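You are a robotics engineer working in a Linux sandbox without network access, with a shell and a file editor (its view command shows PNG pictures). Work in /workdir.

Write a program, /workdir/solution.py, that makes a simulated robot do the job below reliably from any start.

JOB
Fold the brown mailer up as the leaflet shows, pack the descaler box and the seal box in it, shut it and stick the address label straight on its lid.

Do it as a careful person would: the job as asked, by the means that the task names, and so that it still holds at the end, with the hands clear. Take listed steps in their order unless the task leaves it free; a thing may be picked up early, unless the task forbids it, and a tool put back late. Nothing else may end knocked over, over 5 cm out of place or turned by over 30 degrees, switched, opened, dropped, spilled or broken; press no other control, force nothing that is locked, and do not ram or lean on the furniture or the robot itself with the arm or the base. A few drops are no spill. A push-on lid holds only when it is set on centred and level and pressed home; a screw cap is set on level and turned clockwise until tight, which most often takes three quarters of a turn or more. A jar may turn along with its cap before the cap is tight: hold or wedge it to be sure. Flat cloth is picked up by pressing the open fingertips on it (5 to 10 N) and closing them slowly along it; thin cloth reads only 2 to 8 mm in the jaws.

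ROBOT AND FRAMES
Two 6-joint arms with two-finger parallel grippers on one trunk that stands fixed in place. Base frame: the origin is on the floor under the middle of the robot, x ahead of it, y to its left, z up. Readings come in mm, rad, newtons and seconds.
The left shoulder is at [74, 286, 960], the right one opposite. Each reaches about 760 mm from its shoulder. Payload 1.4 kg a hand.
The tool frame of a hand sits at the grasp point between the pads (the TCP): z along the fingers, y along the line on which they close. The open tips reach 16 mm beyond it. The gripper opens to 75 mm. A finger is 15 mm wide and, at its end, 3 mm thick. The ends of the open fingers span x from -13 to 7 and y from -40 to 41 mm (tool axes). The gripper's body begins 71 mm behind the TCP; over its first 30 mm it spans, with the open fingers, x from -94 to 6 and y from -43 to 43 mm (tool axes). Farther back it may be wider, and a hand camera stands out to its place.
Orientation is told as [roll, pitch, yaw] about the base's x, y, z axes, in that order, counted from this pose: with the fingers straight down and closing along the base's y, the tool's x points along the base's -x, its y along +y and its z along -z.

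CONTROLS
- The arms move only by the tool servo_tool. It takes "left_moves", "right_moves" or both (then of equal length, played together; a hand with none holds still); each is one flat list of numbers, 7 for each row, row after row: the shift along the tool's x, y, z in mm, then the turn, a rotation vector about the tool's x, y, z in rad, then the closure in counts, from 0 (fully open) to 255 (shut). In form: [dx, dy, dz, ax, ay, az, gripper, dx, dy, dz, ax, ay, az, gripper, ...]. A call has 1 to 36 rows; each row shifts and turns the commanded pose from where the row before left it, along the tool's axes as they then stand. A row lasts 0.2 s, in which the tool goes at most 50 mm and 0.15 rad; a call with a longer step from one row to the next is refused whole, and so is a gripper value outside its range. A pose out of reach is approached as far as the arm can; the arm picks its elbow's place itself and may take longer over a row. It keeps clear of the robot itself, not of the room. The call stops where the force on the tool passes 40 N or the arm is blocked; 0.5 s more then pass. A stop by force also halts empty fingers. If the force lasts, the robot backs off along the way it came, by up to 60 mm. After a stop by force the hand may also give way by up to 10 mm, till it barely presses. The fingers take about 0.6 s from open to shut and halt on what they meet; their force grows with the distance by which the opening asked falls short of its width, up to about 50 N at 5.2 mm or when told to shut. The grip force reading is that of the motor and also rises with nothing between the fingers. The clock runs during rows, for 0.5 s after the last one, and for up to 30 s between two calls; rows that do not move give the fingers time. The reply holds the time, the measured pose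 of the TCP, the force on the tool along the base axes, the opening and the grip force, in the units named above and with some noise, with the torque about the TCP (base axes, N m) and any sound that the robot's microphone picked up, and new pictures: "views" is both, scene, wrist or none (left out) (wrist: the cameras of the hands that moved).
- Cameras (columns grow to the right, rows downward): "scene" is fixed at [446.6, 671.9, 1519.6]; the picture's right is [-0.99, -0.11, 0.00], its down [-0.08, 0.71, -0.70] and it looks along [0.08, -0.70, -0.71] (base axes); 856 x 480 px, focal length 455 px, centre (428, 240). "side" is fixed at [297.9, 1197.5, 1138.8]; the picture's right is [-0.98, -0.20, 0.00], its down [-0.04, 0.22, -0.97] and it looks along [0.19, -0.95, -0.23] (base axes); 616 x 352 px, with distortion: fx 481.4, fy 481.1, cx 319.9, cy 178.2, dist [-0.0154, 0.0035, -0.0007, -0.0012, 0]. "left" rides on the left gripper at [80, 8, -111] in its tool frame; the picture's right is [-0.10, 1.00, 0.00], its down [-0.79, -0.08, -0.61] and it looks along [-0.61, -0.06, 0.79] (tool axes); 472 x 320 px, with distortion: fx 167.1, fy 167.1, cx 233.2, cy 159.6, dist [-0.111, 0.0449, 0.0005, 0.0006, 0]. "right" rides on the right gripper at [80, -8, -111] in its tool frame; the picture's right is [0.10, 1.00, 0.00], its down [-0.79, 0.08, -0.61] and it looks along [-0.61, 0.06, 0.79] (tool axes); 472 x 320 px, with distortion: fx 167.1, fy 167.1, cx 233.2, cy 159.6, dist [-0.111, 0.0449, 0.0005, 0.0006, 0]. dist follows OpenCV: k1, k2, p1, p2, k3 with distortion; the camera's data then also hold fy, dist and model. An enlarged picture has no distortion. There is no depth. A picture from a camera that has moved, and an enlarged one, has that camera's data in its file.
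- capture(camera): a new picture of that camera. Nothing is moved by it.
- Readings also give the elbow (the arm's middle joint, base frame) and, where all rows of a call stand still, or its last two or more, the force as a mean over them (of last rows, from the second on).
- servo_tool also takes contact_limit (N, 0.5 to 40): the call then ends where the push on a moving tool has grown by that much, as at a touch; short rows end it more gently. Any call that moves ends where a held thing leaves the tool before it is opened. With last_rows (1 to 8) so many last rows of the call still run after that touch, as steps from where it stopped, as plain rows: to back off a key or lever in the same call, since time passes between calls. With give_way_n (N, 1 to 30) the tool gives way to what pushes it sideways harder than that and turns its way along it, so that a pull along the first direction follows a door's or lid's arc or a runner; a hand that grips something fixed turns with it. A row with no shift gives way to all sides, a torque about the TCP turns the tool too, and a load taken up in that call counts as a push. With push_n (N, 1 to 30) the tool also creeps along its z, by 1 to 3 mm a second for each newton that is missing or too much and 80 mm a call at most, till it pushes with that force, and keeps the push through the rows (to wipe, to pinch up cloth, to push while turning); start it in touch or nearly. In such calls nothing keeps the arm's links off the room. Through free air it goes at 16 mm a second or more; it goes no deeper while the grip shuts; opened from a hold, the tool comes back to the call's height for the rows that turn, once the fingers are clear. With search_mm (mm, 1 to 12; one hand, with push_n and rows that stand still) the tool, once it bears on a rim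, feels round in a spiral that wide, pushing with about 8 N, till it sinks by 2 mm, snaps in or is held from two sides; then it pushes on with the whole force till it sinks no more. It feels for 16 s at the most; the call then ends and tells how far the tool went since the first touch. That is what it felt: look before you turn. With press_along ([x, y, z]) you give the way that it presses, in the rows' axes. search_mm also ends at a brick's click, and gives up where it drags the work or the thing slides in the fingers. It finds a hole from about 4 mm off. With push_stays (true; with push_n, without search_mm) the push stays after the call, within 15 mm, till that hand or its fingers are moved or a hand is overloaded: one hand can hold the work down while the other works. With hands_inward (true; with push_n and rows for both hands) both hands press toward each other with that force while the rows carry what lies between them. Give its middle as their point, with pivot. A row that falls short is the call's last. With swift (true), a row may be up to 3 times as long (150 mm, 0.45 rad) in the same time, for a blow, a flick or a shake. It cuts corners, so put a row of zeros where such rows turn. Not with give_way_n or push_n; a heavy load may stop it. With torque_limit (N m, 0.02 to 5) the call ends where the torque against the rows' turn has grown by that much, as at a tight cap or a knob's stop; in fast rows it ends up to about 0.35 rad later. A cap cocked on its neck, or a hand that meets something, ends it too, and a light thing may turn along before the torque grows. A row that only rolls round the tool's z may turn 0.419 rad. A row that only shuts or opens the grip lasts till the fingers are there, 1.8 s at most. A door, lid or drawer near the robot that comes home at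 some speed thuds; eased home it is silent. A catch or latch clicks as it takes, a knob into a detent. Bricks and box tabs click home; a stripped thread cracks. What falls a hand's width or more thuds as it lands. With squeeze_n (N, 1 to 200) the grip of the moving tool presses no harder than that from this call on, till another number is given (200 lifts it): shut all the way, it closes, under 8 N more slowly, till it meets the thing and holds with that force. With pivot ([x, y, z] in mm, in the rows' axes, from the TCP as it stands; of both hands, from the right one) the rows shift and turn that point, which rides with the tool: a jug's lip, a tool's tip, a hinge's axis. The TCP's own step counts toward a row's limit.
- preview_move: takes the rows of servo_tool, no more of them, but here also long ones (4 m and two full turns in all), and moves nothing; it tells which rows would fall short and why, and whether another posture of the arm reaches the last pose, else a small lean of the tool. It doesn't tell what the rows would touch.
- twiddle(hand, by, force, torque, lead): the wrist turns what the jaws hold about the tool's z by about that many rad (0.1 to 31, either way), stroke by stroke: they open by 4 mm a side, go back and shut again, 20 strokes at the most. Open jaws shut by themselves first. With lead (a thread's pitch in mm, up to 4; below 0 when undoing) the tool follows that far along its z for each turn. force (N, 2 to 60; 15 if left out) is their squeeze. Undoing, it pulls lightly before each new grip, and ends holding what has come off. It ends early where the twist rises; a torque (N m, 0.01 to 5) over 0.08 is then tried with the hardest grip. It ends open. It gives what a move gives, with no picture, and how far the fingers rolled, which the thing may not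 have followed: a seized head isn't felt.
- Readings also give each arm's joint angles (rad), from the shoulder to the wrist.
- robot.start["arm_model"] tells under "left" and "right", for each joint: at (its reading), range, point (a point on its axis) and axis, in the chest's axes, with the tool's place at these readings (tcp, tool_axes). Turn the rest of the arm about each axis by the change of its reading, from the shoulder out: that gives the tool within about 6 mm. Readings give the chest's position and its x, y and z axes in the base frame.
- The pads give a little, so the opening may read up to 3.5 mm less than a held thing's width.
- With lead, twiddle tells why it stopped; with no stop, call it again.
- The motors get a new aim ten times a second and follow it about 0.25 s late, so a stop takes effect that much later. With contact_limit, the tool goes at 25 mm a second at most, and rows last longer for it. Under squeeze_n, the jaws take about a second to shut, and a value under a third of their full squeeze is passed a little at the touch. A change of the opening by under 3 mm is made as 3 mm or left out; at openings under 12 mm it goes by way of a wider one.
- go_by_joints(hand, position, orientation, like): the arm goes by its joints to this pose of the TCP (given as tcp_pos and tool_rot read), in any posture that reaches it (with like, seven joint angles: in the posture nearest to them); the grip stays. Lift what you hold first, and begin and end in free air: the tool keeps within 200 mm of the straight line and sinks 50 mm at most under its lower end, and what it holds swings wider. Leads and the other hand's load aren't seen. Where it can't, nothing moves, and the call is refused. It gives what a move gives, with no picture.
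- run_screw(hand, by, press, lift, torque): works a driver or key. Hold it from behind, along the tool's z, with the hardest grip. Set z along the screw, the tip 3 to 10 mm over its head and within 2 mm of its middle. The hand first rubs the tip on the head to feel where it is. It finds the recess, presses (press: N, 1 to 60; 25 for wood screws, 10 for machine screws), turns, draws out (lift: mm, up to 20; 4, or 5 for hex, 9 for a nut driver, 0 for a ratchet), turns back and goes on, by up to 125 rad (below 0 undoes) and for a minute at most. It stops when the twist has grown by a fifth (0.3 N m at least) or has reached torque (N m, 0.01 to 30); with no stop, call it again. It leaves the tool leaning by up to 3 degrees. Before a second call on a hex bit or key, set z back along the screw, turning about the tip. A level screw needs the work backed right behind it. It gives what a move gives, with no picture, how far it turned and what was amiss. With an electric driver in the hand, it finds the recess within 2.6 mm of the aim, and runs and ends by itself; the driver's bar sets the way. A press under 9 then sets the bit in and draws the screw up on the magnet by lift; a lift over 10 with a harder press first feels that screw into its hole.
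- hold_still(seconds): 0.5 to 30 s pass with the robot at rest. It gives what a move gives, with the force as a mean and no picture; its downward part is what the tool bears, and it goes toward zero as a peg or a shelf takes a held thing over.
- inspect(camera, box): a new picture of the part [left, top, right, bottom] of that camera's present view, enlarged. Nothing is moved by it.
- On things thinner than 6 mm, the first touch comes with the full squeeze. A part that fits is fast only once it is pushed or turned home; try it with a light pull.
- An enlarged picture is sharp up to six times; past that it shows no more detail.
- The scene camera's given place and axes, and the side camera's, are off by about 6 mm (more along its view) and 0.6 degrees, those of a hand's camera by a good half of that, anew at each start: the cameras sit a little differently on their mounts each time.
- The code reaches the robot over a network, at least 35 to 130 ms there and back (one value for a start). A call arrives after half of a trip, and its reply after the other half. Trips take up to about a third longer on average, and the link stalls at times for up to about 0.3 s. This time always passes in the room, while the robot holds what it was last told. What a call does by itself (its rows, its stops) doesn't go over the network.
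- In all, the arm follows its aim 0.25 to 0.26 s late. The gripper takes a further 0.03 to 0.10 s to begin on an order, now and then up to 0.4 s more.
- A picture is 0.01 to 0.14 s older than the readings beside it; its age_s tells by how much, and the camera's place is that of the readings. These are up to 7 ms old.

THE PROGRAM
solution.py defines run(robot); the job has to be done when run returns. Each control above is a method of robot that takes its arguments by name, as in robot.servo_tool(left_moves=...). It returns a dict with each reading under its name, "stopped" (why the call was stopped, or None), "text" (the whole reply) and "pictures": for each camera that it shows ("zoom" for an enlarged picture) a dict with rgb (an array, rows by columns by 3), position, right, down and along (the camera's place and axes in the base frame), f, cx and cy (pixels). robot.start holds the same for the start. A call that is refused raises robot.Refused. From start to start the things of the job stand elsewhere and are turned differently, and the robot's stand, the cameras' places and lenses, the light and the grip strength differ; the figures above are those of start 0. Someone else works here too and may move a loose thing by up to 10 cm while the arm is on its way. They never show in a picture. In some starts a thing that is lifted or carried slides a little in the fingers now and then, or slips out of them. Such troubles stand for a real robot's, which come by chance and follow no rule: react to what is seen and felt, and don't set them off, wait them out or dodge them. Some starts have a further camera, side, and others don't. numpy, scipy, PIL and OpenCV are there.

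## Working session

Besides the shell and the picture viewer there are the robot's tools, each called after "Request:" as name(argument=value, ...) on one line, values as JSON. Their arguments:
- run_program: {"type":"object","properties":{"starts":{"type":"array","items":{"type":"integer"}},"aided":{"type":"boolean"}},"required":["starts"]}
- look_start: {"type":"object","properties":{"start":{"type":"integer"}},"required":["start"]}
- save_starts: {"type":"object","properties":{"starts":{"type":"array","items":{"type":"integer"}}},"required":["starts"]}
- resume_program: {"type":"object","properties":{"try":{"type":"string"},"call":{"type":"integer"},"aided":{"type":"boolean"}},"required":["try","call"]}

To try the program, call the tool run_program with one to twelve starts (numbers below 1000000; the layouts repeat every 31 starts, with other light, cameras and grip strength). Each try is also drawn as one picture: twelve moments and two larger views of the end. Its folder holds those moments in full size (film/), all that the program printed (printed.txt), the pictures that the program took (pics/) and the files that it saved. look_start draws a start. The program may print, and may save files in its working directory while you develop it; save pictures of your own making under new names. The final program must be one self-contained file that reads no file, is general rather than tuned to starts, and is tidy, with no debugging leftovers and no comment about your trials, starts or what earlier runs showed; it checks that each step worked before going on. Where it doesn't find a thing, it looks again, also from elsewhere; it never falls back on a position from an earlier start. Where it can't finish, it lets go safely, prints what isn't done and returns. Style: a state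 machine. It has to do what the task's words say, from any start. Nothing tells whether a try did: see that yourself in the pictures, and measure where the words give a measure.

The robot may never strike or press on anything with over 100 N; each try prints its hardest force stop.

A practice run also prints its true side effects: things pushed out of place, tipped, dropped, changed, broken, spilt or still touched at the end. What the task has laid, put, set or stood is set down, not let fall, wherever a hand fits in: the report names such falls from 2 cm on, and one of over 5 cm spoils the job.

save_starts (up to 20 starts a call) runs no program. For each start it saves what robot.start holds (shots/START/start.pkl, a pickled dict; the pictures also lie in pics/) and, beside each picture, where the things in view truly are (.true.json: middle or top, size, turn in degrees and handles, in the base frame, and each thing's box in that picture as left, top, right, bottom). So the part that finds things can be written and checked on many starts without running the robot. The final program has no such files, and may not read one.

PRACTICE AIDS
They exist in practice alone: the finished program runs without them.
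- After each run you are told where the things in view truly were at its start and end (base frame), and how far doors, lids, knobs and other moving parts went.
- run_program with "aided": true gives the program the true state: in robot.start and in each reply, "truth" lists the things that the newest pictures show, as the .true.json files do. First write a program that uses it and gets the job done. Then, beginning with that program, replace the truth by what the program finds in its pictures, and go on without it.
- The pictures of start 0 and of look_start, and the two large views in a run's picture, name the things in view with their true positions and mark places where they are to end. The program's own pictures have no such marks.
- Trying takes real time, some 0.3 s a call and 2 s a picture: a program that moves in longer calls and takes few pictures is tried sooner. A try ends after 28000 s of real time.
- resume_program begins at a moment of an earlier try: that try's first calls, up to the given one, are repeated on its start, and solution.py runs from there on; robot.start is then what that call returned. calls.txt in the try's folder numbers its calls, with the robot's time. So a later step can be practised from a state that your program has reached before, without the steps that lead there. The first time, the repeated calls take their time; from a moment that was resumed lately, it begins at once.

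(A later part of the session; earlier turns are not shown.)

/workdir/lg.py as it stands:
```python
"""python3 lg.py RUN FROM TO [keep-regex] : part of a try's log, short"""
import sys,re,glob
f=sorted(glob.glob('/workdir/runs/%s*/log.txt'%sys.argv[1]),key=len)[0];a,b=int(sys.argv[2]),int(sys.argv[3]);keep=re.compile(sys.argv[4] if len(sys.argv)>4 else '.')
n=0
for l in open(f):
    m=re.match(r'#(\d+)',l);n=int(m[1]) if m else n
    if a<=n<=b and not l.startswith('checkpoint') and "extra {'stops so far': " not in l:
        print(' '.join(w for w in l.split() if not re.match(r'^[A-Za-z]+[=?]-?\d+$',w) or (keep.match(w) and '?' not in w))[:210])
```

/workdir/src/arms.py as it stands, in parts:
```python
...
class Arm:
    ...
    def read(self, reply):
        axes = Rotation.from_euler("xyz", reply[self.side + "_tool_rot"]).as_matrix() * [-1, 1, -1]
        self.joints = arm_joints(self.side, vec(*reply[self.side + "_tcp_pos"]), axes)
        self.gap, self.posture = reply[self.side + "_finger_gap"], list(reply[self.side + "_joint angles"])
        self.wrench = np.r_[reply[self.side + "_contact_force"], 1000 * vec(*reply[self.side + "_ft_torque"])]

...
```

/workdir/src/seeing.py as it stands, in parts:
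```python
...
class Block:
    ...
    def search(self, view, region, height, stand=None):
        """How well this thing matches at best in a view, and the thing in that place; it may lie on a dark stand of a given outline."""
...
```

```bash
cd /workdir && python3 lg.py 132_start142 179 330 '^(F|B|LID)[=?]' | cut -c1-190 | head -90
```

```text
#179 seen q0.72 [405.6 221.2] 7.6 | 403,234,741 y10 B=99 LID=-5
#179 MARK raising_back t333 | 403,234,741 y10 B=99 LID=-5
#179 MARK raising_front t333 | 403,234,741 y10 B=99 LID=-5
#184 lifted |l e-2,1,-0 F1,0,0 o4 g2.4 | 387,321,761 y9 t7 B=93 LID=-2
#189 under |r e7,-7,1 F-0,3,-2 o11 | 386,321,761 y9 t7 B=94 LID=-2
#195 seen q0.81 [405. 317.4] 7.6 | 399,325,741 y9 B=96 LID=-2
#202 pinned |l e-2,1,1 F0,-0,-20 o42 |r e6,-5,1 F-0,2,-2 o11 | 399,325,741 y9 B=96 LID=-2
#203 lift 50 20 3.0 |r e7,14,23 F0,0,-0 o4 | 399,325,741 y9 B=96 LID=-2
#204 lift 77 60 3.0 |r e-2,13,16 F-0,-1,1 o8 | 399,325,741 y9 B=96 LID=-2
#205 lift 93 87 3.0 |r e-9,7,-2 F-0,0,-0 o3 g43.9 | 399,325,741 y9 B=96 LID=-2
#209 seen q0.85 [405.6 317.6] 7.2 | 399,325,741 y9 B=96 LID=-2
Trouble in raising front: the front wall was not lifted
#209 TROUBLE the front wall was not lifted []
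#209 trouble |l e-2,2,1 F0,-0,-20 o42 |r e-2,-0,-4 F-0,-1,1 o4 g43.9 | 399,325,741 y9 B=96 LID=-2
#216 swing left spare -0 12
#219 seen q0.47 [403.3 332.4] 9.4 | 396,340,741 y11
#224 seen q0.87 [403. 332.2] 9.5 | 396,340,741 y11 B=82 LID=-7
#226 seen q0.87 [403. 332.3] 9.5 | 396,340,741 y11 B=82 LID=-7
#227 MARK raising_front t428 | 396,340,741 y11
#236 pinned |l e-2,1,1 F0,-0,-20 o43 |r e-0,0,1 F-0,-0,-1 o1 | 396,340,741 y11 B=82 LID=-7
#245 seen q0.79 [407.8 252. ] 3.1 | 403,260,741 y4 B=82 LID=-7
#251 lifted |l e-2,-0,-0 F1,-0,1 o3 g2.4 | 400,308,770 y4 t10 B=82 LID=-7
#255 under |r e6,-3,2 F-0,2,-1 o10 | 400,309,770 y4 t10 B=82 LID=-7
#261 seen q0.66 [409.1 307. ] 3.3 | 404,315,745 y4 t4 B=85 LID=-7
#267 pinned |l e-2,1,2 F0,0,-21 o47 |r e2,0,1 F-0,0,-1 o8 | 404,315,741 y4 B=85 F=10 LID=-7
#268 lift 9 20 4.8 |r e7,-4,-9 F-1,-0,3 o35 | 404,315,741 y4 B=85 F=14 LID=-7
#269 lift 17 23 4.8 |r e7,-1,-2 F-1,0,3 o34 | 404,315,741 y4 B=85 F=20 LID=-7
#270 lift 24 27 4.8 |r e7,-1,-2 F-1,0,3 o33 | 404,315,741 y4 B=85 F=26 LID=-7
#271 lift 35 34 4.6 |r e6,1,1 F-2,-0,3 o30 | 404,315,741 y4 B=85 F=35 LID=-7
#272 extra {'stopped in row 7 (right hand)': 'the arm was blocked (hand on something outside); the commanded pose is now the measured one'}
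#276 extra {'stopped in row 2 (right hand)': 'the arm was blocked (hand on something outside); the commanded pose is now the measured one'}
Trouble in raising front: a move was cut short: stopped in row 2 (right hand): the arm was blocked (hand on something outside); the commanded pose is now the measured one
#279 TROUBLE a move was cut short: stopped in row 2 (right hand): the arm was blocked (hand on something outside); the commanded pose is now the measured one ['102, in raising_front', '198, 
#279 trouble |l e-2,4,2 F0,-0,-21 o47 |r e0,-1,-1 F-0,0,0 o1 | 402,318,741 y3 B=85 F=23 LID=-7
#289 seen q0.48 [409.8 308.5] 0.9 | 401,319,741 y3
#294 seen q0.89 [407.4 311.4] 1.7 | 401,319,741 y3 B=85 F=19 LID=-7
#296 seen q0.89 [407.6 311.4] 1.7 | 401,319,741 y3 B=85 F=19 LID=-7
#297 MARK raising_front t551 | 401,319,741 y3
#302 lifted |l e0,-0,-2 F1,-0,0 o2 g2.4 | 398,309,767 y4 t9 B=86 F=19 LID=-7
#308 under |r e8,-3,1 F-0,3,-2 o10 | 398,309,767 y4 t9 B=86 F=19 LID=-7
#314 seen q0.80 [405.3 302. ] 2.3 | 400,310,741 y3 B=85 F=19 LID=-7
#320 pinned |l e-2,3,1 F0,0,-20 o44 |r e6,-1,1 F-0,2,-1 o9 | 400,310,741 y3 B=85 F=19 LID=-7
#321 lift 30 20 3.0 |r e5,9,5 F-0,-1,2 o22 | 400,310,741 y3 B=85 F=30 LID=-7
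#322 lift 35 40 3.2 |r e6,-2,-3 F-2,-2,4 o34 | 400,310,741 y3 B=85 F=37 LID=-7
#323 extra {'stopped in row 4 (right hand)': 'the arm was blocked (hand on something outside); the commanded pose is now the measured one'}
#327 extra {'stopped in row 2 (right hand)': 'the arm was blocked (hand on something outside); the commanded pose is now the measured one'}
Trouble in raising front: a move was cut short: stopped in row 2 (right hand): the arm was blocked (hand on something outside); the commanded pose is now the measured one
#330 TROUBLE a move was cut short: stopped in row 2 (right hand): the arm was blocked (hand on something outside); the commanded pose is now the measured one ['102, in raising_front', '198, 
#330 trouble |l e-3,6,1 F0,-0,-20 o44 |r e-0,-1,-1 F0,0,-0 o2 | 397,313,741 y3 B=85 F=24 LID=-7
```

```bash
cd /workdir && python3 lg.py 132_start144 300 441 '^(R[OTI]|B|F|rbe|rfe)[=?]' | cut -c1-200 | head -70
```

```text
#305 set down |l e-3,-2,-2 F2,0,-14 o30 g2.4 | 402,248,742 y-78 B=82 F=90 rbe=80 rfe=86 RI=18 RO=41 RT=13
#305 carried |r e-3,6,8 F-2,0,0 o10 g2.4 |l e-3,-2,-2 F2,0,-14 o30 g2.4 | 402,248,742 y-78 B=82 F=90 rbe=80 rfe=86 RI=18 RO=41 RT=13
#306 outer 55 |r e-4,5,5 F-1,-1,1 o16 g2.4 |l e-3,-2,-2 F2,0,-14 o30 g2.4 | 402,247,742 y-78 B=82 F=90 rbe=82 rfe=87 RI=11 RO=58 RT=8
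#307 outer 75 |r e-1,5,3 F-2,-1,0 o17 g2.4 |l e-3,-2,-2 F2,0,-14 o30 g2.4 | 402,247,741 y-78 B=82 F=90 rbe=86 rfe=88 RI=7 RO=74 RT=5
#308 outer 88 |r e-0,4,4 F-3,-1,-1 o16 g2.4 |l e-3,-2,-2 F2,0,-14 o30 g2.4 | 402,247,741 y-78 F=90 rbe=88 rfe=89 RI=2 RO=85 RT=2
#309 outer 96 |r e3,4,4 F-3,-1,-1 o19 g2.4 |l e-3,-2,-2 F2,0,-14 o30 g2.4 | 402,247,741 y-78 F=90 rbe=90 rfe=90 RO=90 RT=2
#315 seen q0.69 [391.5 249.9] -77.8 | 402,247,742 y-78 B=81 F=90 rbe=80 rfe=86 RI=11 RO=43 RT=8
#315 MARK raising_right_side t545 | 402,247,742 y-78 B=81 F=90 rbe=80 rfe=86 RI=11 RO=43 RT=8
#315 MARK rolling_right_side t545 | 402,247,742 y-78 B=81 F=90 rbe=80 rfe=86 RI=11 RO=43 RT=8
#321 ear |r e-1,1,-1 F0,-0,0 o3 g2.4 | 403,246,741 y-79 B=81 F=90 rbe=88 rfe=86 RI=10 RO=42 RT=8
#322 stood |r e-1,3,3 F0,-2,-1 o29 g2.4 | 402,246,742 y-79 t1 B=92 F=91 rbe=89 rfe=87 RI=10 RO=42 RT=8
#328 seen q0.72 [389.2 250.6] -78.8 | 402,245,742 y-79 F=90 rbe=87 rfe=86 RI=10 RO=42 RT=8
#332 roll [182. 80.] |r e7,2,1 F-1,1,-1 o4 | 403,245,742 y-79 B=90 F=90 rbe=87 rfe=86 RI=10 RO=42 RT=8
#333 roll (180, 88) |r e-0,-4,-8 F1,-1,2 o5 | 403,245,742 y-79 B=90 F=90 rbe=87 rfe=86 RI=10 RO=42 RT=8
#334 roll (150, 105) |r e-0,-3,-1 F-0,-1,1 o7 | 403,245,742 y-79 B=90 F=90 rbe=87 rfe=87 RI=11 RO=58 RT=9
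#335 roll (105, 120) |r e-1,-0,8 F-2,0,-0 o5 | 403,245,742 y-79 B=90 F=90 rbe=89 rfe=88 RI=13 RO=78 RT=11
#336 roll (63, 108) |r e-6,-2,18 F-4,3,-5 o27 | 403,245,742 y-79 F=90 rbe=89 rfe=89 RI=10 RO=87 RT=8
#337 roll (45, 85) |r e11,-3,-16 F-5,2,-5 o22 | 403,246,742 y-79 B=90 F=90 rbe=88 rfe=88 RI=21 RO=70 RT=17
#338 roll (42, 64) |r e10,-4,-10 F-1,1,-3 o12 | 402,245,742 y-79 B=90 F=90 rbe=88 rfe=88 RI=25 RO=77 RT=19
#339 roll (48, 40) |r e9,-7,0 F-2,3,-4 o11 | 402,245,742 y-79 t1 B=90 F=90 rbe=88 rfe=89 RI=34 RO=77 RT=24
#340 roll (54, 20) |r e5,-10,13 F-3,6,-7 o25 g50.8 | 403,246,743 y-78 t2 B=90 F=91 rbe=89 rfe=89 RI=55 RO=83 RT=8
#341 roll (56, 8) |r e4,-9,24 F-4,10,-12 o43 g50.8 | 404,247,745 y-77 t3 B=90 F=92 rbe=89 rfe=89 RI=56 RO=85 RT=8
Trouble in rolling right side: the right hand was caught in rolling the wall
#341 TROUBLE the right hand was caught in rolling the wall ['129, in rolling_right_side']
#341 trouble |l e-2,-1,-2 F2,0,-14 o30 g2.4 |r e4,-9,24 F-4,10,-12 o43 g50.8 | 404,247,745 y-77 t3 B=90 F=92 rbe=89 rfe=89 RI=56 RO=85 RT=8
#351 seen q0.48 [393.6 252.1] -77.3 | 405,247,741 y-78
#356 seen q0.88 [394.2 249.9] -77.3 | 405,247,741 y-78 B=88 F=71 rbe=84 rfe=83 RI=27 RO=40 RT=8
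#358 seen q0.89 [394.1 249.8] -77.3 | 405,247,741 y-78 B=88 F=71 rbe=84 rfe=83 RI=27 RO=40 RT=8
#359 MARK rolling_right_side t625 | 405,247,741 y-78
#374 ear |r e-2,-2,-2 F0,0,0 o1 g2.4 | 404,246,742 y-78 B=88 F=89 rbe=88 rfe=85 RI=27 RO=40 RT=8
#375 stood |r e-0,0,2 F-0,-1,-2 o25 g2.4 | 404,246,743 y-78 t1 B=92 F=90 rbe=88 rfe=86 RI=27 RO=40 RT=8
#381 seen q0.69 [394.4 249.5] -77.4 | 404,246,742 y-78 F=89 rbe=86 rfe=85 RI=27 RO=40 RT=8
#385 roll [182. 80.] |r e2,-1,-0 F-0,0,-0 o1 | 404,246,742 y-78 B=90 F=89 rbe=86 rfe=85 RI=27 RO=40 RT=8
#386 roll (180, 88) |r e-3,-1,-4 F1,-1,2 o3 | 404,246,742 y-78 B=90 F=89 rbe=86 rfe=85 RI=27 RO=40 RT=8
#387 roll (150, 105) |r e1,-0,-1 F0,-1,1 o6 | 404,246,742 y-78 B=90 F=89 rbe=87 rfe=86 RI=27 RO=50 RT=8
#388 roll (105, 120) |r e-3,-2,8 F-1,1,-0 o3 | 404,246,742 y-78 B=90 F=89 rbe=86 rfe=86 RI=29 RO=48 RT=9
#389 roll (63, 108) |r e-6,0,21 F-4,2,-4 o32 | 404,246,741 y-78 F=89 rbe=89 rfe=89 RI=29 RO=82 RT=10
#390 roll (45, 85) |r e-0,2,21 F-9,6,-10 o59 | 405,247,741 y-78 B=89 F=89 rbe=90 rfe=90 RI=33 RO=90 RT=6
#391 roll (42, 64) |r e-3,4,23 F-9,8,-14 o69 g65.6 | 405,248,741 y-77 B=89 F=89 rbe=89 rfe=89 RI=66 RO=89 RT=-5
Trouble in rolling right side: the right hand was caught in rolling the wall
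#391 TROUBLE the right hand was caught in rolling the wall ['129, in rolling_right_side']
#391 trouble |l e-1,-1,-1 F-0,-0,-14 o38 g2.4 |r e-3,4,23 F-9,8,-14 o69 g65.6 | 405,248,741 y-77 B=89 F=89 rbe=89 rfe=89 RI=66 RO=89 RT=-5
#401 seen q0.46 [393.7 251.2] -77.4 | 405,248,741 y-78
#406 seen q0.87 [394.1 251.6] -77.3 | 405,248,741 y-78 B=89 F=71 rbe=86 rfe=83 RI=38 RO=46
#408 seen q0.87 [394.1 251.5] -77.3 | 405,248,741 y-78 B=89 F=71 rbe=86 rfe=83 RI=38 RO=46
#409 MARK rolling_right_side t725 | 405,248,741 y-78
#426 ear |r e-2,1,-3 F0,0,-0 o4 g2.4 | 407,247,742 y-78 B=88 F=89 rbe=88 rfe=85 RI=38 RO=46
#427 stood |r e-0,3,0 F0,-1,-2 o27 g2.4 | 407,247,742 y-78 B=92 F=89 rbe=88 rfe=85 RI=38 RO=46
#433 seen q0.62 [395.2 252.3] -77.8 | 407,247,742 y-78 F=89 rbe=88 rfe=85 RI=38 RO=46
#437 roll [182. 80.] |r e2,-2,-3 F-0,0,-0 o2 | 407,247,742 y-78 B=91 F=89 rbe=88 rfe=85 RI=38 RO=46
#438 roll (180, 88) |r e-2,-0,-5 F1,-1,2 o3 | 407,247,742 y-78 B=91 F=89 rbe=88 rfe=85 RI=38 RO=46
#439 roll (150, 105) |r e0,1,-0 F0,-1,1 o5 | 407,247,742 y-78 B=91 F=89 rbe=88 rfe=86 RI=38 RO=50
#440 roll (105, 120) |r e-2,-1,7 F-1,-0,0 o2 | 407,247,742 y-78 B=91 F=89 rbe=88 rfe=86 RI=38 RO=50 RT=1
#441 roll (63, 108) |r e-7,-1,21 F-3,2,-4 o32 | 407,247,741 y-78 F=89 rbe=89 rfe=89 RI=38 RO=85
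Trouble in rolling right side: the right hand was caught in rolling the wall
#441 TROUBLE the right hand was caught in rolling the wall ['129, in rolling_right_side']
#441 trouble |l e2,1,-0 F-0,-0,-14 o38 g2.4 |r e-7,-1,21 F-3,2,-4 o32 | 407,247,741 y-78 F=89 rbe=89 rfe=89 RI=38 RO=85
```

```bash
cd /workdir && cat > /tmp/roll.py <<'E'
import glob,re,sys
for f in sorted(g for p in sys.argv[1:] for g in glob.glob(f'/workdir/runs/{p}*/log.txt')):
    L=open(f).read().split('\n');cur=None
    g=lambda l,k:(re.search(r' '+k+r'[=?](-?\d+)',l) or [0,'0'])[1]
    for l in L:
        m=re.match(r'#\d+ roll ([\[(].*?[\])]) \|([rl]) e(\S+)',l)
        if m:
            s=m[2].upper()
            if cur is None: cur=[f.split('/')[3].replace('start',''),s]
            if len(cur)<9: cur.append(f"{g(l,s+'O')}/{g(l,s+'T')}/{g(l,s+'I')}:{m[3].split(',')[0]},{m[3].split(',')[2]}".ljust(16))
        elif cur and not 'extra' in l:
            print(' '.join(cur[:2]+cur[3:]), 'TR' if 'rouble' in l else '');cur=None
E
python3 /tmp/roll.py 132 | grep ' R '; ls runs | tail -30 | tr '\n' ' '
```

```text
132_126 R 42/4/9:1,-6      60/5/10:-4,1     81/6/11:-2,6     86/27/27:4,-4    90/60/25:1,-8    90/67/34:1,-1    
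132_136 R 45/5/9:-1,-2     62/5/9:-4,4      81/7/11:1,4      90/27/24:3,-7    90/61/24:4,-8    90/80/24:4,-5    
132_136 R 79/55/55:-1,7    90/55/55:4,4     89/55/55:3,0     84/59/75:4,-5    87/69/79:5,-10   88/69/79:5,0     
132_136 R 81/54/57:-5,5    90/54/57:4,2     90/54/57:2,3     85/65/69:4,-8    87/65/82:5,-9    87/69/79:4,0     
132_137 R 42/5/8:2,-7      61/5/8:-3,1      82/7/10:-2,6     90/23/22:2,-2    90/61/23:4,-8    89/69/27:1,3     
132_138 R 43/4/8:2,-4      62/4/8:-2,3      83/6/10:-2,4     90/25/22:3,-4    90/62/22:4,-8    90/77/21:2,-1    
132_138 R 84/53/58:-6,7    90/53/58:3,6     90/53/58:2,1     85/65/71:4,-9    87/64/82:5,-11   87/64/82:4,-1    
132_138 R 89/69/108:-9,9   89/69/108:3,-0   84/58/64:6,-5    84/55/77:4,-1    87/68/81:6,-11   87/68/81:6,0     
132_139 R 42/13/4:-1,-4    59/13/4:-2,2     79/17/5:-2,4     90/32/14:1,-3    90/65/17:4,-8    89/73/24:2,2     
132_139 R 89/69/108:-10,15 90/56/65:3,2     86/56/64:5,-3    84/58/75:6,-2    87/65/80:5,-10   88/65/83:3,-1    
132_139 R 89/69/108:-11,15 90/56/65:3,2     82/56/65:6,-4    84/54/79:5,0     87/68/83:10,-11  87/68/84:7,-0    
132_140 R 44/5/7:2,-1      62/5/7:-2,3      83/7/8:-2,2      90/31/20:2,-6    90/65/19:3,-8    90/83/19:2,-3    
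132_140 R 89/69/106:-10,12 90/58/62:5,-1    88/58/62:5,-1    83/35/95:6,1     87/63/81:5,-11   90/68/87:8,1     
132_140 R 85/53/59:-5,7    90/53/59:6,4     90/53/59:5,1     85/64/71:6,-8    87/66/79:6,-9    88/66/82:7,1     
132_141 R 46/8/7:0,-7      61/8/7:-0,0      82/10/9:-1,8     90/25/21:-4,8    90/47/22:6,7     90/66/36:5,-2    
132_143 R 43/10/6:-1,-5    60/11/6:-2,1     81/14/8:-2,6     90/31/18:2,-3    90/66/19:4,-9    90/68/33:4,-2    
132_144 R 42/8/10:-0,-8    58/9/11:-0,-1    78/11/13:-1,8    87/8/10:-6,18    70/17/21:11,-16  77/19/25:10,-10  TR
132_144 R 40/8/27:-3,-4    50/8/27:1,-1     48/9/29:-3,8     82/10/29:-6,21   90/6/33:-0,21    89/-5/66:-3,23   TR
132_144 R 46/0/38:-2,-5    50/0/38:0,-0     50/1/38:-2,7     85/0/38:-7,21    TR
132_145 R 41/8/8:1,-4      57/8/8:2,0       79/10/10:-2,6    90/24/21:2,-2    90/61/22:3,-8    90/67/31:1,2     
132_146 R 44/6/8:-2,-2     59/6/8:-1,4      81/8/10:-2,1     90/24/22:4,-6    90/62/21:2,-7    90/67/31:1,1     
122_start128 122_start129 122_start130 122_start131 122_start132 122_start133 122_start134 122_start135 122_start154 123_start132 124_start132 125_start123 126_start123 127_start123 128_start123 129_start123 130_start123 131_start123 132_start126 132_start136 132_start137 132_start138 132_start139 132_start140 132_start141 132_start142 132_start143 132_start144 132_start145 132_start146 
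```

```bash
cd /workdir && sed -n 1,75p src/mailer.py; grep -n "TIP\b" src/arms.py | head
```

```text
from geometry import *

# ---------------------------------------------------------------- the mailer
# Its own axes: u to its right, v toward its lid, from the middle of its floor.

CARD = 3.0
WALL = 63.0
HALF_DEPTH, HALF_WIDTH, EAR_HINGE, WING_HINGE = 61.5, 98.3, 94.8, 87.0
LID_HINGE, FLAP_HINGE, FLAP_EDGE, SIDE_EDGE = 124.4, 244.6, 303.0, 230.3
SIGN = {"left": -1, "right": 1}


def symmetric(half):
    return half + [(-u, v) for u, v in half[::-1]]


def panel_table():
    """name: (parent, a point of the hinge, the way in which the panel lies from it, corners)"""
    ear = [(EAR_HINGE, 64.5), (149, 64.5), (153, 68.5), (153, 106), (129, 120), (EAR_HINGE, 122)]
    wing = [(WING_HINGE, 128), (100, 131), (115, 140), (130, 158), (142, 178), (142, 220), (WING_HINGE, 238)]
    panels = {
        "floor": (None, (0, 0), Y, symmetric([(HALF_WIDTH, -HALF_DEPTH), (HALF_WIDTH, HALF_DEPTH)])),
        "front": ("floor", (0, -HALF_DEPTH), -Y, symmetric([(95, -LID_HINGE), (95, -HALF_DEPTH)])),
        "back": ("floor", (0, HALF_DEPTH), Y, symmetric([(95, HALF_DEPTH), (95, LID_HINGE)])),
        "lid": ("back", (0, LID_HINGE), Y, symmetric([(88, LID_HINGE), (88, FLAP_HINGE)])),
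        "flap": ("lid", (0, FLAP_HINGE), Y, symmetric([(83, FLAP_HINGE), (83, 283), (77, 297), (63, FLAP_EDGE)])),
    }
    for side, s in SIGN.items():
        for name, parent, hinge, corners in (
                ("front ear", "front", EAR_HINGE, [(u, -v) for u, v in ear[::-1]]),
                ("back ear", "back", EAR_HINGE, ear),
                ("wing", "lid", WING_HINGE, wing),
                ("outer", "floor", HALF_WIDTH, [(HALF_WIDTH, -63), (161.4, -63), (161.4, 63), (HALF_WIDTH, 63)]),
                ("rim", f"{side} outer", 161.4, [(161.4, -59), (168.2, -59), (168.2, 59), (161.4, 59)]),
                ("inner", f"{side} rim", 168.2, [(168.2, -59), (230, -56), (230, 56), (168.2, 59)])):
            panels[f"{side} {name}"] = parent, (s * hinge, 0), s * X, [(s * u, v) for u, v in corners[::s]]
    return panels


PANELS = panel_table()


def crease_length(panel):
    _, _, outward, corners = PANELS[panel]
    return np.ptp(np.array(corners) @ np.cross(outward, Z)[:2])


def panel_poses(angles):
    """For each panel the turn and shift that take its points from the flat blank to the folded mailer."""
    poses = {}
    for name, (parent, hinge, outward, _) in PANELS.items():
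        turn, shift = poses.get(parent, (np.eye(3), np.zeros(3)))
        fold, pivot = about(np.cross(outward, Z), angles.get(name, 0.0)), vec(*hinge, CARD / 2)
        poses[name] = turn @ fold, shift + turn @ (pivot - fold @ pivot)
    return poses


def blank_outline(step=3.0):
    """Points on the flat blank's upper edge, and the way along the edge (card on the left) at each."""
    lines = [[(11, -124.4), (95, -124.4)], [(95, -122), (129, -120), (153, -106), (153, -68.5)],
             [(168.2, -59), (230, -56), (230, -48)], [(230, -17), (230, 17)], [(230, 48), (230, 56), (168.2, 59)],
             [(153, 68.5), (153, 106), (129, 120), (105, 121.4)], [(115, 140), (130, 158), (142, 178), (142, 220), (90, 237)],
             [(83, 247), (83, 283), (77, 297), (63, 303), (0, 303)]]
    points, ways = [], []
    for line in lines + [[(-u, v) for u, v in line[::-1]] for line in lines]:
        for a, b in zip(line, line[1:]):
            a, b = vec(*a, CARD), vec(*b, CARD)
            count = max(1, int(np.linalg.norm(b - a) / step))
            points += [a + (b - a) * (i + 0.5) / count for i in range(count)]
            ways += [unit(b - a)] * count
    return np.array(points), np.array(ways)
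16:TIP = vec(0, 0, 16)
102:    def __init__(self, point, axes, gap=0.0, at=TIP, force=(0, 0, 0)):
174:    def point(self, at=TIP):
```

```bash
cd /workdir && ls runs/132_start144/ runs/132_start144/pics | head -60 | tr '\n' ' '; cat src/dev.py | head -120
```

```text
runs/132_start144/: calls.txt cp_calibrating.pkl cp_fetching.pkl cp_fetching2.pkl cp_folding_right_ears.pkl cp_placing.pkl cp_placing2.pkl cp_placing3.pkl cp_placing4.pkl cp_raising_back.pkl cp_raising_back2.pkl cp_raising_front.pkl cp_raising_front2.pkl cp_raising_right_side.pkl cp_raising_right_side2.pkl cp_rolling_right_side.pkl cp_rolling_right_side2.pkl cp_rolling_right_side3.pkl film film.png log.pkl log.txt look_0104.pkl look_0125.pkl look_0141.pkl look_0158.pkl look_0187.pkl look_0202.pkl look_0224.pkl look_0238.pkl look_0251.pkl look_0284.pkl look_0315.pkl look_0328.pkl look_0351.pkl look_0356.pkl look_0358.pkl look_0381.pkl look_0401.pkl look_0406.pkl look_0408.pkl look_0433.pkl ov_0104_v0.png ov_0104_v1.png ov_0104_v2.png ov_0125_v0.png ov_0125_v1.png ov_0125_v2.png ov_0141_v0.png ov_0141_v1.png ov_0158_v0.png ov_0158_v1.png ov_0158_v2.png ov_0187_v0.png ov_0187_v1.png ov_0202_v0.png ov_0202_v1.png ov_0202_v2.png ov_0224_v0.png """experiment helpers: a spying robot, checkpoints for resume, dry runs"""
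import pickle,glob,os,sys,traceback,json
from job import *
np.set_printoptions(precision=1,suppress=True,linewidth=200)
SHORT={'front wall':'F','back wall':'B','right front ear':'rfe','left front ear':'lfe','right back ear':'rbe','left back ear':'lbe','right outer wall':'RO','left outer wall':'LO','right wall top':'RT','left wall top':'LT','right inner wall':'RI','left inner wall':'LI','lid':'LID','tuck flap':'TF','right lid wing':'rw','left lid wing':'lw'}
KNOWN={'stopped','text','time_s','pictures','truth','chest position','chest axes'}
class Spy:
    def __init__(s,robot): s.robot=robot;s.start=dict(robot.start);s.start['pictures']={**pickle.load(open('/workdir/shots/12/start.pkl','rb'))['pictures'],**robot.start.get('pictures',{})};s.n=0;s.truth=robot.start.get('truth');s.Refused=robot.Refused;s.last=robot.start;s.log=[];s.known={}
    def __getattr__(s,name):
        def call(**k):
            r=getattr(s.robot,name)(**k);s.n+=1
            if r.get('truth'): s.truth=r['truth'];s.known.update(s.things())
            if 'left_tcp_pos' in r:
                s.last=r;extra={k:v for k,v in r.items() if k not in KNOWN and not k.startswith(('left_','right_')) and 'joints allow' not in k and k!='stops so far'}
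                if extra: print('   #%d extra'%s.n,extra)
            s.log.append((s.n,name,s.angles(),r.get('time_s')))
            return r
        return call
    def things(s):
        t=s.truth;t=t['things'] if isinstance(t,dict) else t
        return {x['name']:x for x in t or []}
    def angles(s):
        now=s.things();th={**s.known,**now};m=th.get('brown mailer',{})
        return '%s y%d%s '%(','.join(str(int(v)) for v in m.get('centre',[])),m.get('yaw',0),' t%d'%m['tilt'] if m.get('tilt') else '')+' '.join('%s%s%d'%(SHORT.get(n[13:],n[13:]),'=' if n in now else '?',t['now']) for n,t in sorted(th.items()) if 'now' in t and abs(t['now'])>=1)
class Stop(Exception): pass
class Dev(Job):
    dry=False
    def __init__(s,robot):
        s.spy=Spy(robot);Job.__init__(s,s.spy);s.spy.wrenches=[];take=s.hands.take
        def spying(reply):
            s.spy.wrenches+=[(s.spy.n-1,h,a.aim.copy(),a.joints.copy(),a.wrench) for h,a in s.hands.arms.items() if hasattr(a,'wrench')];return take(reply)
        s.hands.take=spying
    def show(s,tag,*sides):
        o='#%d %s'%(s.spy.n,tag);f=lambda v:','.join('%.0f'%x for x in v)
        for h in sides:
            a=s.hands[h];M=s.mailer.place.axes if s.mailer else np.eye(3);o+=' |%s e%s F%s'%(h[0],f(-a.miss()[:3]@M),f(a.push()@M))+' o%.0f'%np.linalg.norm(arm_points(h,a.aim)[0]-arm_points(h,a.joints)[0])+(' g%.1f'%a.gap if abs(a.gap-a.goal.gap)>1.5 else '')
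        print(o,'|',s.spy.angles())
    def tell(s,tag=''):
        m=s.mailer;print('   seen',tag,m.place.origin[:2],'%.1f'%m.place.yaw,' '.join('%s=%.0f'%(''.join(w[0] for w in n.split()) if ' ' in n else n,a) for n,a in m.angles.items() if abs(a)>=1))
    def look(s,*a,**k):
        s.drift=k.get('drift',a[1] if len(a)>1 else 8.0)
        if not s.dry: Job.look(s,*a,**k)
    def note_look(s,views,mailer,share,sure):
        m=mailer;print('#%d   seen q%.2f'%(s.spy.n,share),m.place.origin[:2],'%.1f'%m.place.yaw,' '.join('%s=%.0f'%(''.join(w[0] for w in n.split()) if ' ' in n else n,m.angles[n]) for n in sure),'|',s.spy.angles());s.overlay(views,'v',mailer)
        pickle.dump(([(dict(vars(v.camera),image=np.uint8(v.camera.image)),v.hidden) for v in views],s.mailer,dict(sure),s.drift,mailer,share,s.spy.angles(),getattr(s,'reached','')),open('look_%04d.pkl'%s.spy.n,'wb'))
    def note_trouble(s):
        msg='#%d TROUBLE %s %s'%(s.spy.n,sys.exc_info()[1],[l.strip().split(', line ')[-1] for l in traceback.format_exc().split('\n') if 'File' in l][1:-1]);print(msg);s.troubles_seen=getattr(s,'troubles_seen',[])+['#%d %s: %s'%(s.spy.n,getattr(s,'reached',''),str(sys.exc_info()[1])[:90])]
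        s.show('trouble','left','right')
        if s.mailer: s.snap()
        if len(s.troubles_seen)>=getattr(s,'most',99): raise Stop()
    def note(s,text,thing=None,view=None):
        if not text: return
        if thing is not None:
            t={**s.spy.known,**s.spy.things()}.get(thing.name);text+=' %s %.1f'%(thing.place.origin,thing.place.yaw)
            if t: text+=' true %s %s'%(t['centre'],t['yaw'])
        print('#%d %s'%(s.spy.n,text))
        if view is not None and not s.dry: s.overlay([view],'t',thing)
    def checkpoint(s,name):
        if s.dry: return
        st={k:v for k,v in vars(s).items() if k not in('spy','hands','eyes')}
        pickle.dump((s.spy.n,st,s.hands.arms,{k:v for k,v in vars(s.eyes).items() if k not in('hands','robot')}),open('cp_%s.pkl'%name,'wb'));print('checkpoint',name,'call',s.spy.n)
    def mark(s,name):
        s.marks=getattr(s,'marks',Counter());s.marks[name]+=1;s.show('MARK '+name+' t%.0f'%s.spy.last.get('time_s',0));s.reached=name;s.checkpoint(name+(str(s.marks[name]) if s.marks[name]>1 else ''))
        if name==getattr(s,'until',None): raise Stop()
    def restore(s,run,name):
        s.spy.n,st,s.hands.arms,ey=pickle.load(open(sorted(glob.glob('/workdir/runs/%s*/cp_%s.pkl'%(run,name)),key=len)[0],'rb'));st.pop('dry',0);[st.pop(k,0) for k in('touching','most','until','troubles_seen')];vars(s).update(st);vars(s.eyes).update(ey)
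        if s.dry: return s.spy.robot.set(s.hands.arms)
        for h,a in s.hands.arms.items():
            a.read(s.spy.start)
            if np.linalg.norm(a.push()+a.wrench[:3])>7: g=a.goal;print('DESYNC',h,a.push(),a.wrench[:3]);a.resync();a.holding or s.hands.move(**{h:g})
    def snap(s,cam='scene',centre=None,half=220):
        if s.dry: return
        if cam in SIGN: return s.eyes.picture(cam)
        c=s.eyes.scene if cam=='scene' else s.cams.get(cam) or Camera(pickle.load(open('/workdir/shots/0/start.pkl','rb'))['pictures']['side'])
        P=s.mailer.place(0,0,50) if centre is None else centre;x,y=c.project(P);h=half/((P-c.position)@c.axes[:,2])*c.focal[0];H,W=c.image.shape[:2]
        s.spy.inspect(camera=cam,box=[int(max(0,x-h*1.3)),int(max(0,y-h)),int(min(W,x+h*1.3)),int(min(H,y+h))])
    def overlay(s,views,name,thing=None):
        for i,v in enumerate(views):
            im=np.ascontiguousarray(np.uint8(v.camera.image[...,::-1]));k=2 if im.shape[1]<500 else 1;im=cv2.resize(im,None,fx=k,fy=k)
            for p in v.camera.project((thing or s.mailer).edges()[0][::2]): cv2.circle(im,tuple(int(x) for x in np.clip((p+.5)*k,-9,5000)),0,(0,0,255),-1)
            cv2.imwrite('ov_%04d_%s%d.png'%(s.spy.n,name,i),im)
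def experiment(f,quiet=False):
    def run(robot):
        d=Dev(robot);d.dry=getattr(robot,'dry',False) is True
        d.cams={k:Camera(v) for k,v in robot.start.get('pictures',{}).items() if k in('scene','side')}
        out=sys.stdout
        if quiet and not d.dry: sys.stdout=open('log.txt','w')
        try: f(d)
        except Stop: pass
        except Trouble as e:
            msg='TROUBLE %s %s'%(e,[l.strip().split(', line ')[-1] for l in traceback.format_exc().split('\n') if 'File' in l][1:-1]);print(msg)
            if sys.stdout is not out: print(msg,file=out)
            d.show('trouble','left','right');d.snap()
        finally:
            sys.stdout.flush();sys.stdout=out
            if quiet: print('reached',getattr(d,'reached',None),*getattr(d,'troubles_seen',[]),sep='\n')
            if not d.dry: pickle.dump(d.spy.log,open('log.pkl','wb'));pickle.dump(d.spy.wrenches,open('wrench.pkl','wb'))
    return run
def quietly(f): return experiment(f,True)
```

```bash
cd /workdir && grep -h TROUBLE runs/1[0-3]?_start*/log.txt 2>/dev/null | sed -E 's/^#[0-9]+ TROUBLE //; s/\[.*in ([a-z_]+).\]$/ @\1/' | cut -c1-120 | sort | uniq -c | sort -rn | head -30; python3 /tmp/roll.py 11 12 | awk '{print $0}' | grep -E ':-?[0-9]+,(1[0-9]|2[0-9])' | grep -v '89/69' | head -20; python3 /tmp/roll.py 11 12 | wc -l
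```

```text
     11 the right tabs did not click  @roll_side
      9 the left tabs did not click  @roll_side
      8 the left hand cannot reach  @play
      7 the right hand was caught in rolling the wall  @rolling_right_side
      6 the front wall was not lifted []
      3 the left hand closed on nothing  @wedge_front_wall
      3 the left hand closed on nothing  @take_over
      3 the descaler box did not come down on the mailer's floor  @packing
      2 the right hand closed on nothing  @pick
      2 the mailer does not look as it should  @look
      2 the lid was not lifted off the table  @raising_back
      2 a move was cut short: stopped in row 6 (right hand): the held thing left the tool; the commanded pose is now the measure
      2 a move was cut short: stopped in row 2 (right hand): the arm was blocked (hand on something outside); the commanded pose
      1 the seal box was not found  @fetch
      1 the right hand closed on nothing  @crease
      1 the right hand cannot reach  @play
      1 the left finger slipped off the edge  @raise_back_wall
      1 the blank slid away  @raising_back
      1 a move was cut short: stopped in row 6 (right hand): the force on the tool passed its limit at 40 N (the readings are fr
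      1 a move was cut short: stopped in row 3 (right hand): the arm was blocked (hand on something outside); the commanded pose
      1 a move was cut short: row 2 (row 2: the arm would meet the other arm; short by 13.0 mm and 0.017 rad)  @play
      1 a move was cut short: row 1 (row 1: the arm would meet the robot's body; short by 6.0 mm and 0.017 rad)  @play
      1 a move was cut short: row 1 (row 1: the arm would meet the other arm; short by 7.0 mm and 0.07 rad)  @play
      1 a move was cut short: row 1 (row 1: the arm would meet the other arm; short by 5.0 mm and 0.0 rad)  @play
115_64 R 55/14/4:-3,2     75/17/5:1,1      90/29/12:2,-5    90/68/15:4,-9    90/85/12:1,-1    90/99/16:-6,10   
117_86 R 35/5/16:-9,-2    54/6/16:-3,4     90/7/16:-12,23   90/10/16:-4,39   90/10/16:-7,39   90/9/16:-8,47    
112
```

```bash
cd /workdir && sed -n 255,390p src/folding.py
```

```text
        if self.held and self.held[0] == "left":
            return
        mailer, spot = self.mailer, vec(across, -HALF_DEPTH, 0)
        grip = mailer.gripping("front", (across, -103), skew * U, 36)
        self.take_over("left", grip, -50 * mailer.poses()["front"][0][:, 1], 1.2, spot)
        turn = about(mailer.place.axes[:, 0], mailer.angles["front"] - 90)
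        self.hands.move(speed=60, left=grip.turned(mailer.point("front", *spot[:2]), turn, gap=0))
        mailer.angles["front"] = 90
        self.note_hold("left", spot)

    def hold_side(self, side):
        """A hand takes the rolled wall on its side, unless it holds the mailer already."""
        if not (self.held and self.held[0] == side):
            place, spot = self.mailer.place, SIGN[side] * 95 * U
            self.take_over(side, Goal(place(spot + vec(0, -10, 25)), place.axes @ leaning(0, 36, -V), 34), 55 * Z, 6, spot)

    def carry(self, target, press=HOLD_DOWN, helped=False, within=20.0):
        """The hand that holds the mailer sets it in a place, unless it lies there, and presses it on the table; the other may go along."""
        hands, place, side = self.hands, self.mailer.place, self.held[0]
        goals = {side: hands[side].goal.but(force=(0, 0, 0))}
        if helped:
            goals[OTHER[side]] = hands[OTHER[side]].goal
        shift, turn = target.origin - place.origin, target.yaw - place.yaw
        if self.lies_at(target, within) and abs(turn) < within / 4:
            return hands.move(speed=60, **{side: goals[side].but(force=-press * Z)})
        places = [place.moved(*shift[:2] * t, turn * t).raised(5) for t in np.linspace(0, 1, 2 + int(abs(turn) / 15))]
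        self.mailer.place = target
        hands.move(speed=100, turn=30, **{hand: [goal.carried(place, there) for there in places] for hand, goal in goals.items()})
        hands.settle(side, within=1.5)
        goals[side] = goals[side].but(force=-press * Z)
        hands.move(speed=40, **{hand: goal.carried(place, target) for hand, goal in goals.items()})
        self.show("set down", side)

    def fold_ears(self, side):
        self.look({"back": 5, "lid": 5, f"{side} back ear": 8, f"{side} front ear": 8})
        self.fold_ear(side, "back")
        self.fold_ear(side, "front")

    def ears_are_in(self, side):
        """An ear that still stands out shows against the table; one that is in hardly shows at all."""
        ears = dict.fromkeys((f"{side} back ear", f"{side} front ear"), 70)
        self.look({"back": 8, "lid": 4, **ears})
        if min(map(self.mailer.angles.get, ears)) < EAR_IS_IN:
            self.look_closer(side, self.mailer.place(SIGN[side] * 120, 0, 30), ears)
        folded = [ear for ear in ears if self.mailer.angles[ear] > EAR_IS_IN]
        self.mailer.angles.update(dict.fromkeys(folded, 83))
        return len(folded) == 2

    def fold_ear(self, side, wall, most=150):
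        """Sweeps an ear round with the closed fingertips, so far that it springs back to about square."""
        hands, s, ear = self.hands, SIGN[side], f"{side} {wall} ear"
        start, (u, v), leans = EAR_STROKES[wall]

        def pushing(angle, off=0.0):
            along_u, along_v, facing = (np.interp(angle, EAR_KNOTS, values) for values in zip(*leans))
            axes = self.mailer.place.axes @ leaning(s * along_u, along_v, vec(*polar(facing), 0) * [s, 1, 1])
            return self.pushing(ear, (s * u, v - (angle - 60) / 20 * (wall == "back")), axes, angle, off=off)

        self.follow()
        ready = pushing(start, 14)
        beside = ready.shifted(self.mailer.place.axes @ vec(s * 12, 10, 4) * (wall == "back"))
        self.swing(side, ready.shifted(-70 * ready.axes[:, 2] + 15 * Z))
        hands.move(speed=100, **{side: beside.shifted(-35 * ready.axes[:, 2])})
        hands.settle(side, within=2)
        hands.move(speed=100, **{side: [beside, ready]})
        self.show("ready", side)
        for angles in np.array_split(np.linspace(start, most, 14), 5):
            self.follow()
            hands.move(speed=70, **{side: [pushing(angle) for angle in angles]})
            hands[side].correct(gain=0.5)
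            self.show(f"ear {angles[-1]:.0f}", side)
        hands.settle(side, within=1.5, tries=2)
        self.show("most", side)
        hands.move(speed=80, **{side: [pushing(angle, 2) for angle in (most - 15, 105, 85)]})
        self.lift_off(side, -70 * hands[side].goal.axes[:, 2])
        self.mailer.angles[ear] = 0.54 * most

    def raise_side(self, side, target=None):
        """Scoops up a side's inner wall, grips it, and draws the outer wall up by it while the mailer slides to the target."""
        hands, holder, s = self.hands, OTHER[side], SIGN[side]
        self.follow()
        down, place, skew, inner = hands[holder].goal, self.mailer.place, 0.65 * V, f"{side} inner"

        def folded(outer, rolled):
            return self.mailer.folded({f"{side} outer": outer, f"{side} rim": rolled / 2, inner: rolled / 2})

        outward, axes = s * place.axes[:, 0], folded(8, 54).gripping(inner, (0, 0), skew).axes

        def on_edge(angle, gap, off=0.0):
            along, up = polar(angle)
            force = min(1.6, angle / 15) * (along * Z - up * outward) - 1.5 * along * (along * outward + up * Z)
            return Goal(place(s * (164 + (66 + off) * along), -8, 14 - 4 * up + 66 * up), axes, gap,
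                        vec(0, np.sign(axes[:, 1] @ outward) * gap / 2, 6), 0 * Z if off else force)

        self.swing(side, on_edge(0, 60, 14).shifted(60 * Z))
        rolled = self.mailer.angles[f"{holder} outer"] > 45
        lifted = place.raised(8, vec(-s * (HALF_WIDTH if rolled else SIDE_EDGE), 0, 0), about(V, -(2.2 if rolled else 1.5) * s))
        hands.move(speed=80, **{side: on_edge(0, 60, 14), holder: down.carried(place, lifted, force=Z)})
        hands.settle(side, within=2)
        self.show("beside", side, holder)
        hands.move(speed=40, **{side: on_edge(0, 60, -5)})
        hands[side].correct([Z], gain=0.5)
        hands.move(speed=40, **{side: [on_edge(4, 60, -5), on_edge(14, 60)]})
        self.show("on edge", side, holder)
        hands.move(speed=60, **{side: on_edge(30, 60), holder: down})
        for angle, gap in ((30, 60), (45, 50), (60, 40), (68, 30)):
            hands.track(side, [on_edge(angle, gap)])
            self.show(f"scooped {angle}", side, holder)

        def pulling(outer, rolled, gap=0.0, force=0.0):
            state = folded(outer, rolled)
            return state.gripping(inner, (214 * s, -8), skew, gap).but(force=force * state.poses()[f"{side} outer"][0][:, 2])

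        self.follow()
        hands.track(side, [pulling(5, 57, 26)])
        hands.settle(side, within=2)
        self.show("round", side)
        self.close_on(side, pulling(5, 57))
        self.show("gripped", side)
        hands[side].trim = np.zeros(6)
        hands.move(speed=60, **{side: [pulling(20, 48, force=1.5), pulling(35, 38, force=2)]})
        self.show("pulled", side, holder)
        if target:
            self.carry(target, helped=True)
            self.show("carried", side, holder)
        for outer, rolled in ((55, 25), (75, 12), (88, 2), (96, -4)):
            self.follow()
            hands.move(speed=60, **{side: pulling(outer, rolled, force=1.5 + outer / 60)})
            turn = folded(outer, rolled).poses()[f"{side} outer"][0]
            hands[side].correct([turn[:, 0], turn[:, 1]], gain=0.6)
            self.show(f"outer {outer}", side, holder)
            if np.linalg.norm(hands[side].miss()[:3]) > 45:
                break
        hands[side].trim = np.zeros(6)
        hands.move(speed=80, **{side: [pulling(75, 12, force=1), pulling(55, 25)]})
        hands[side].holding = False
```

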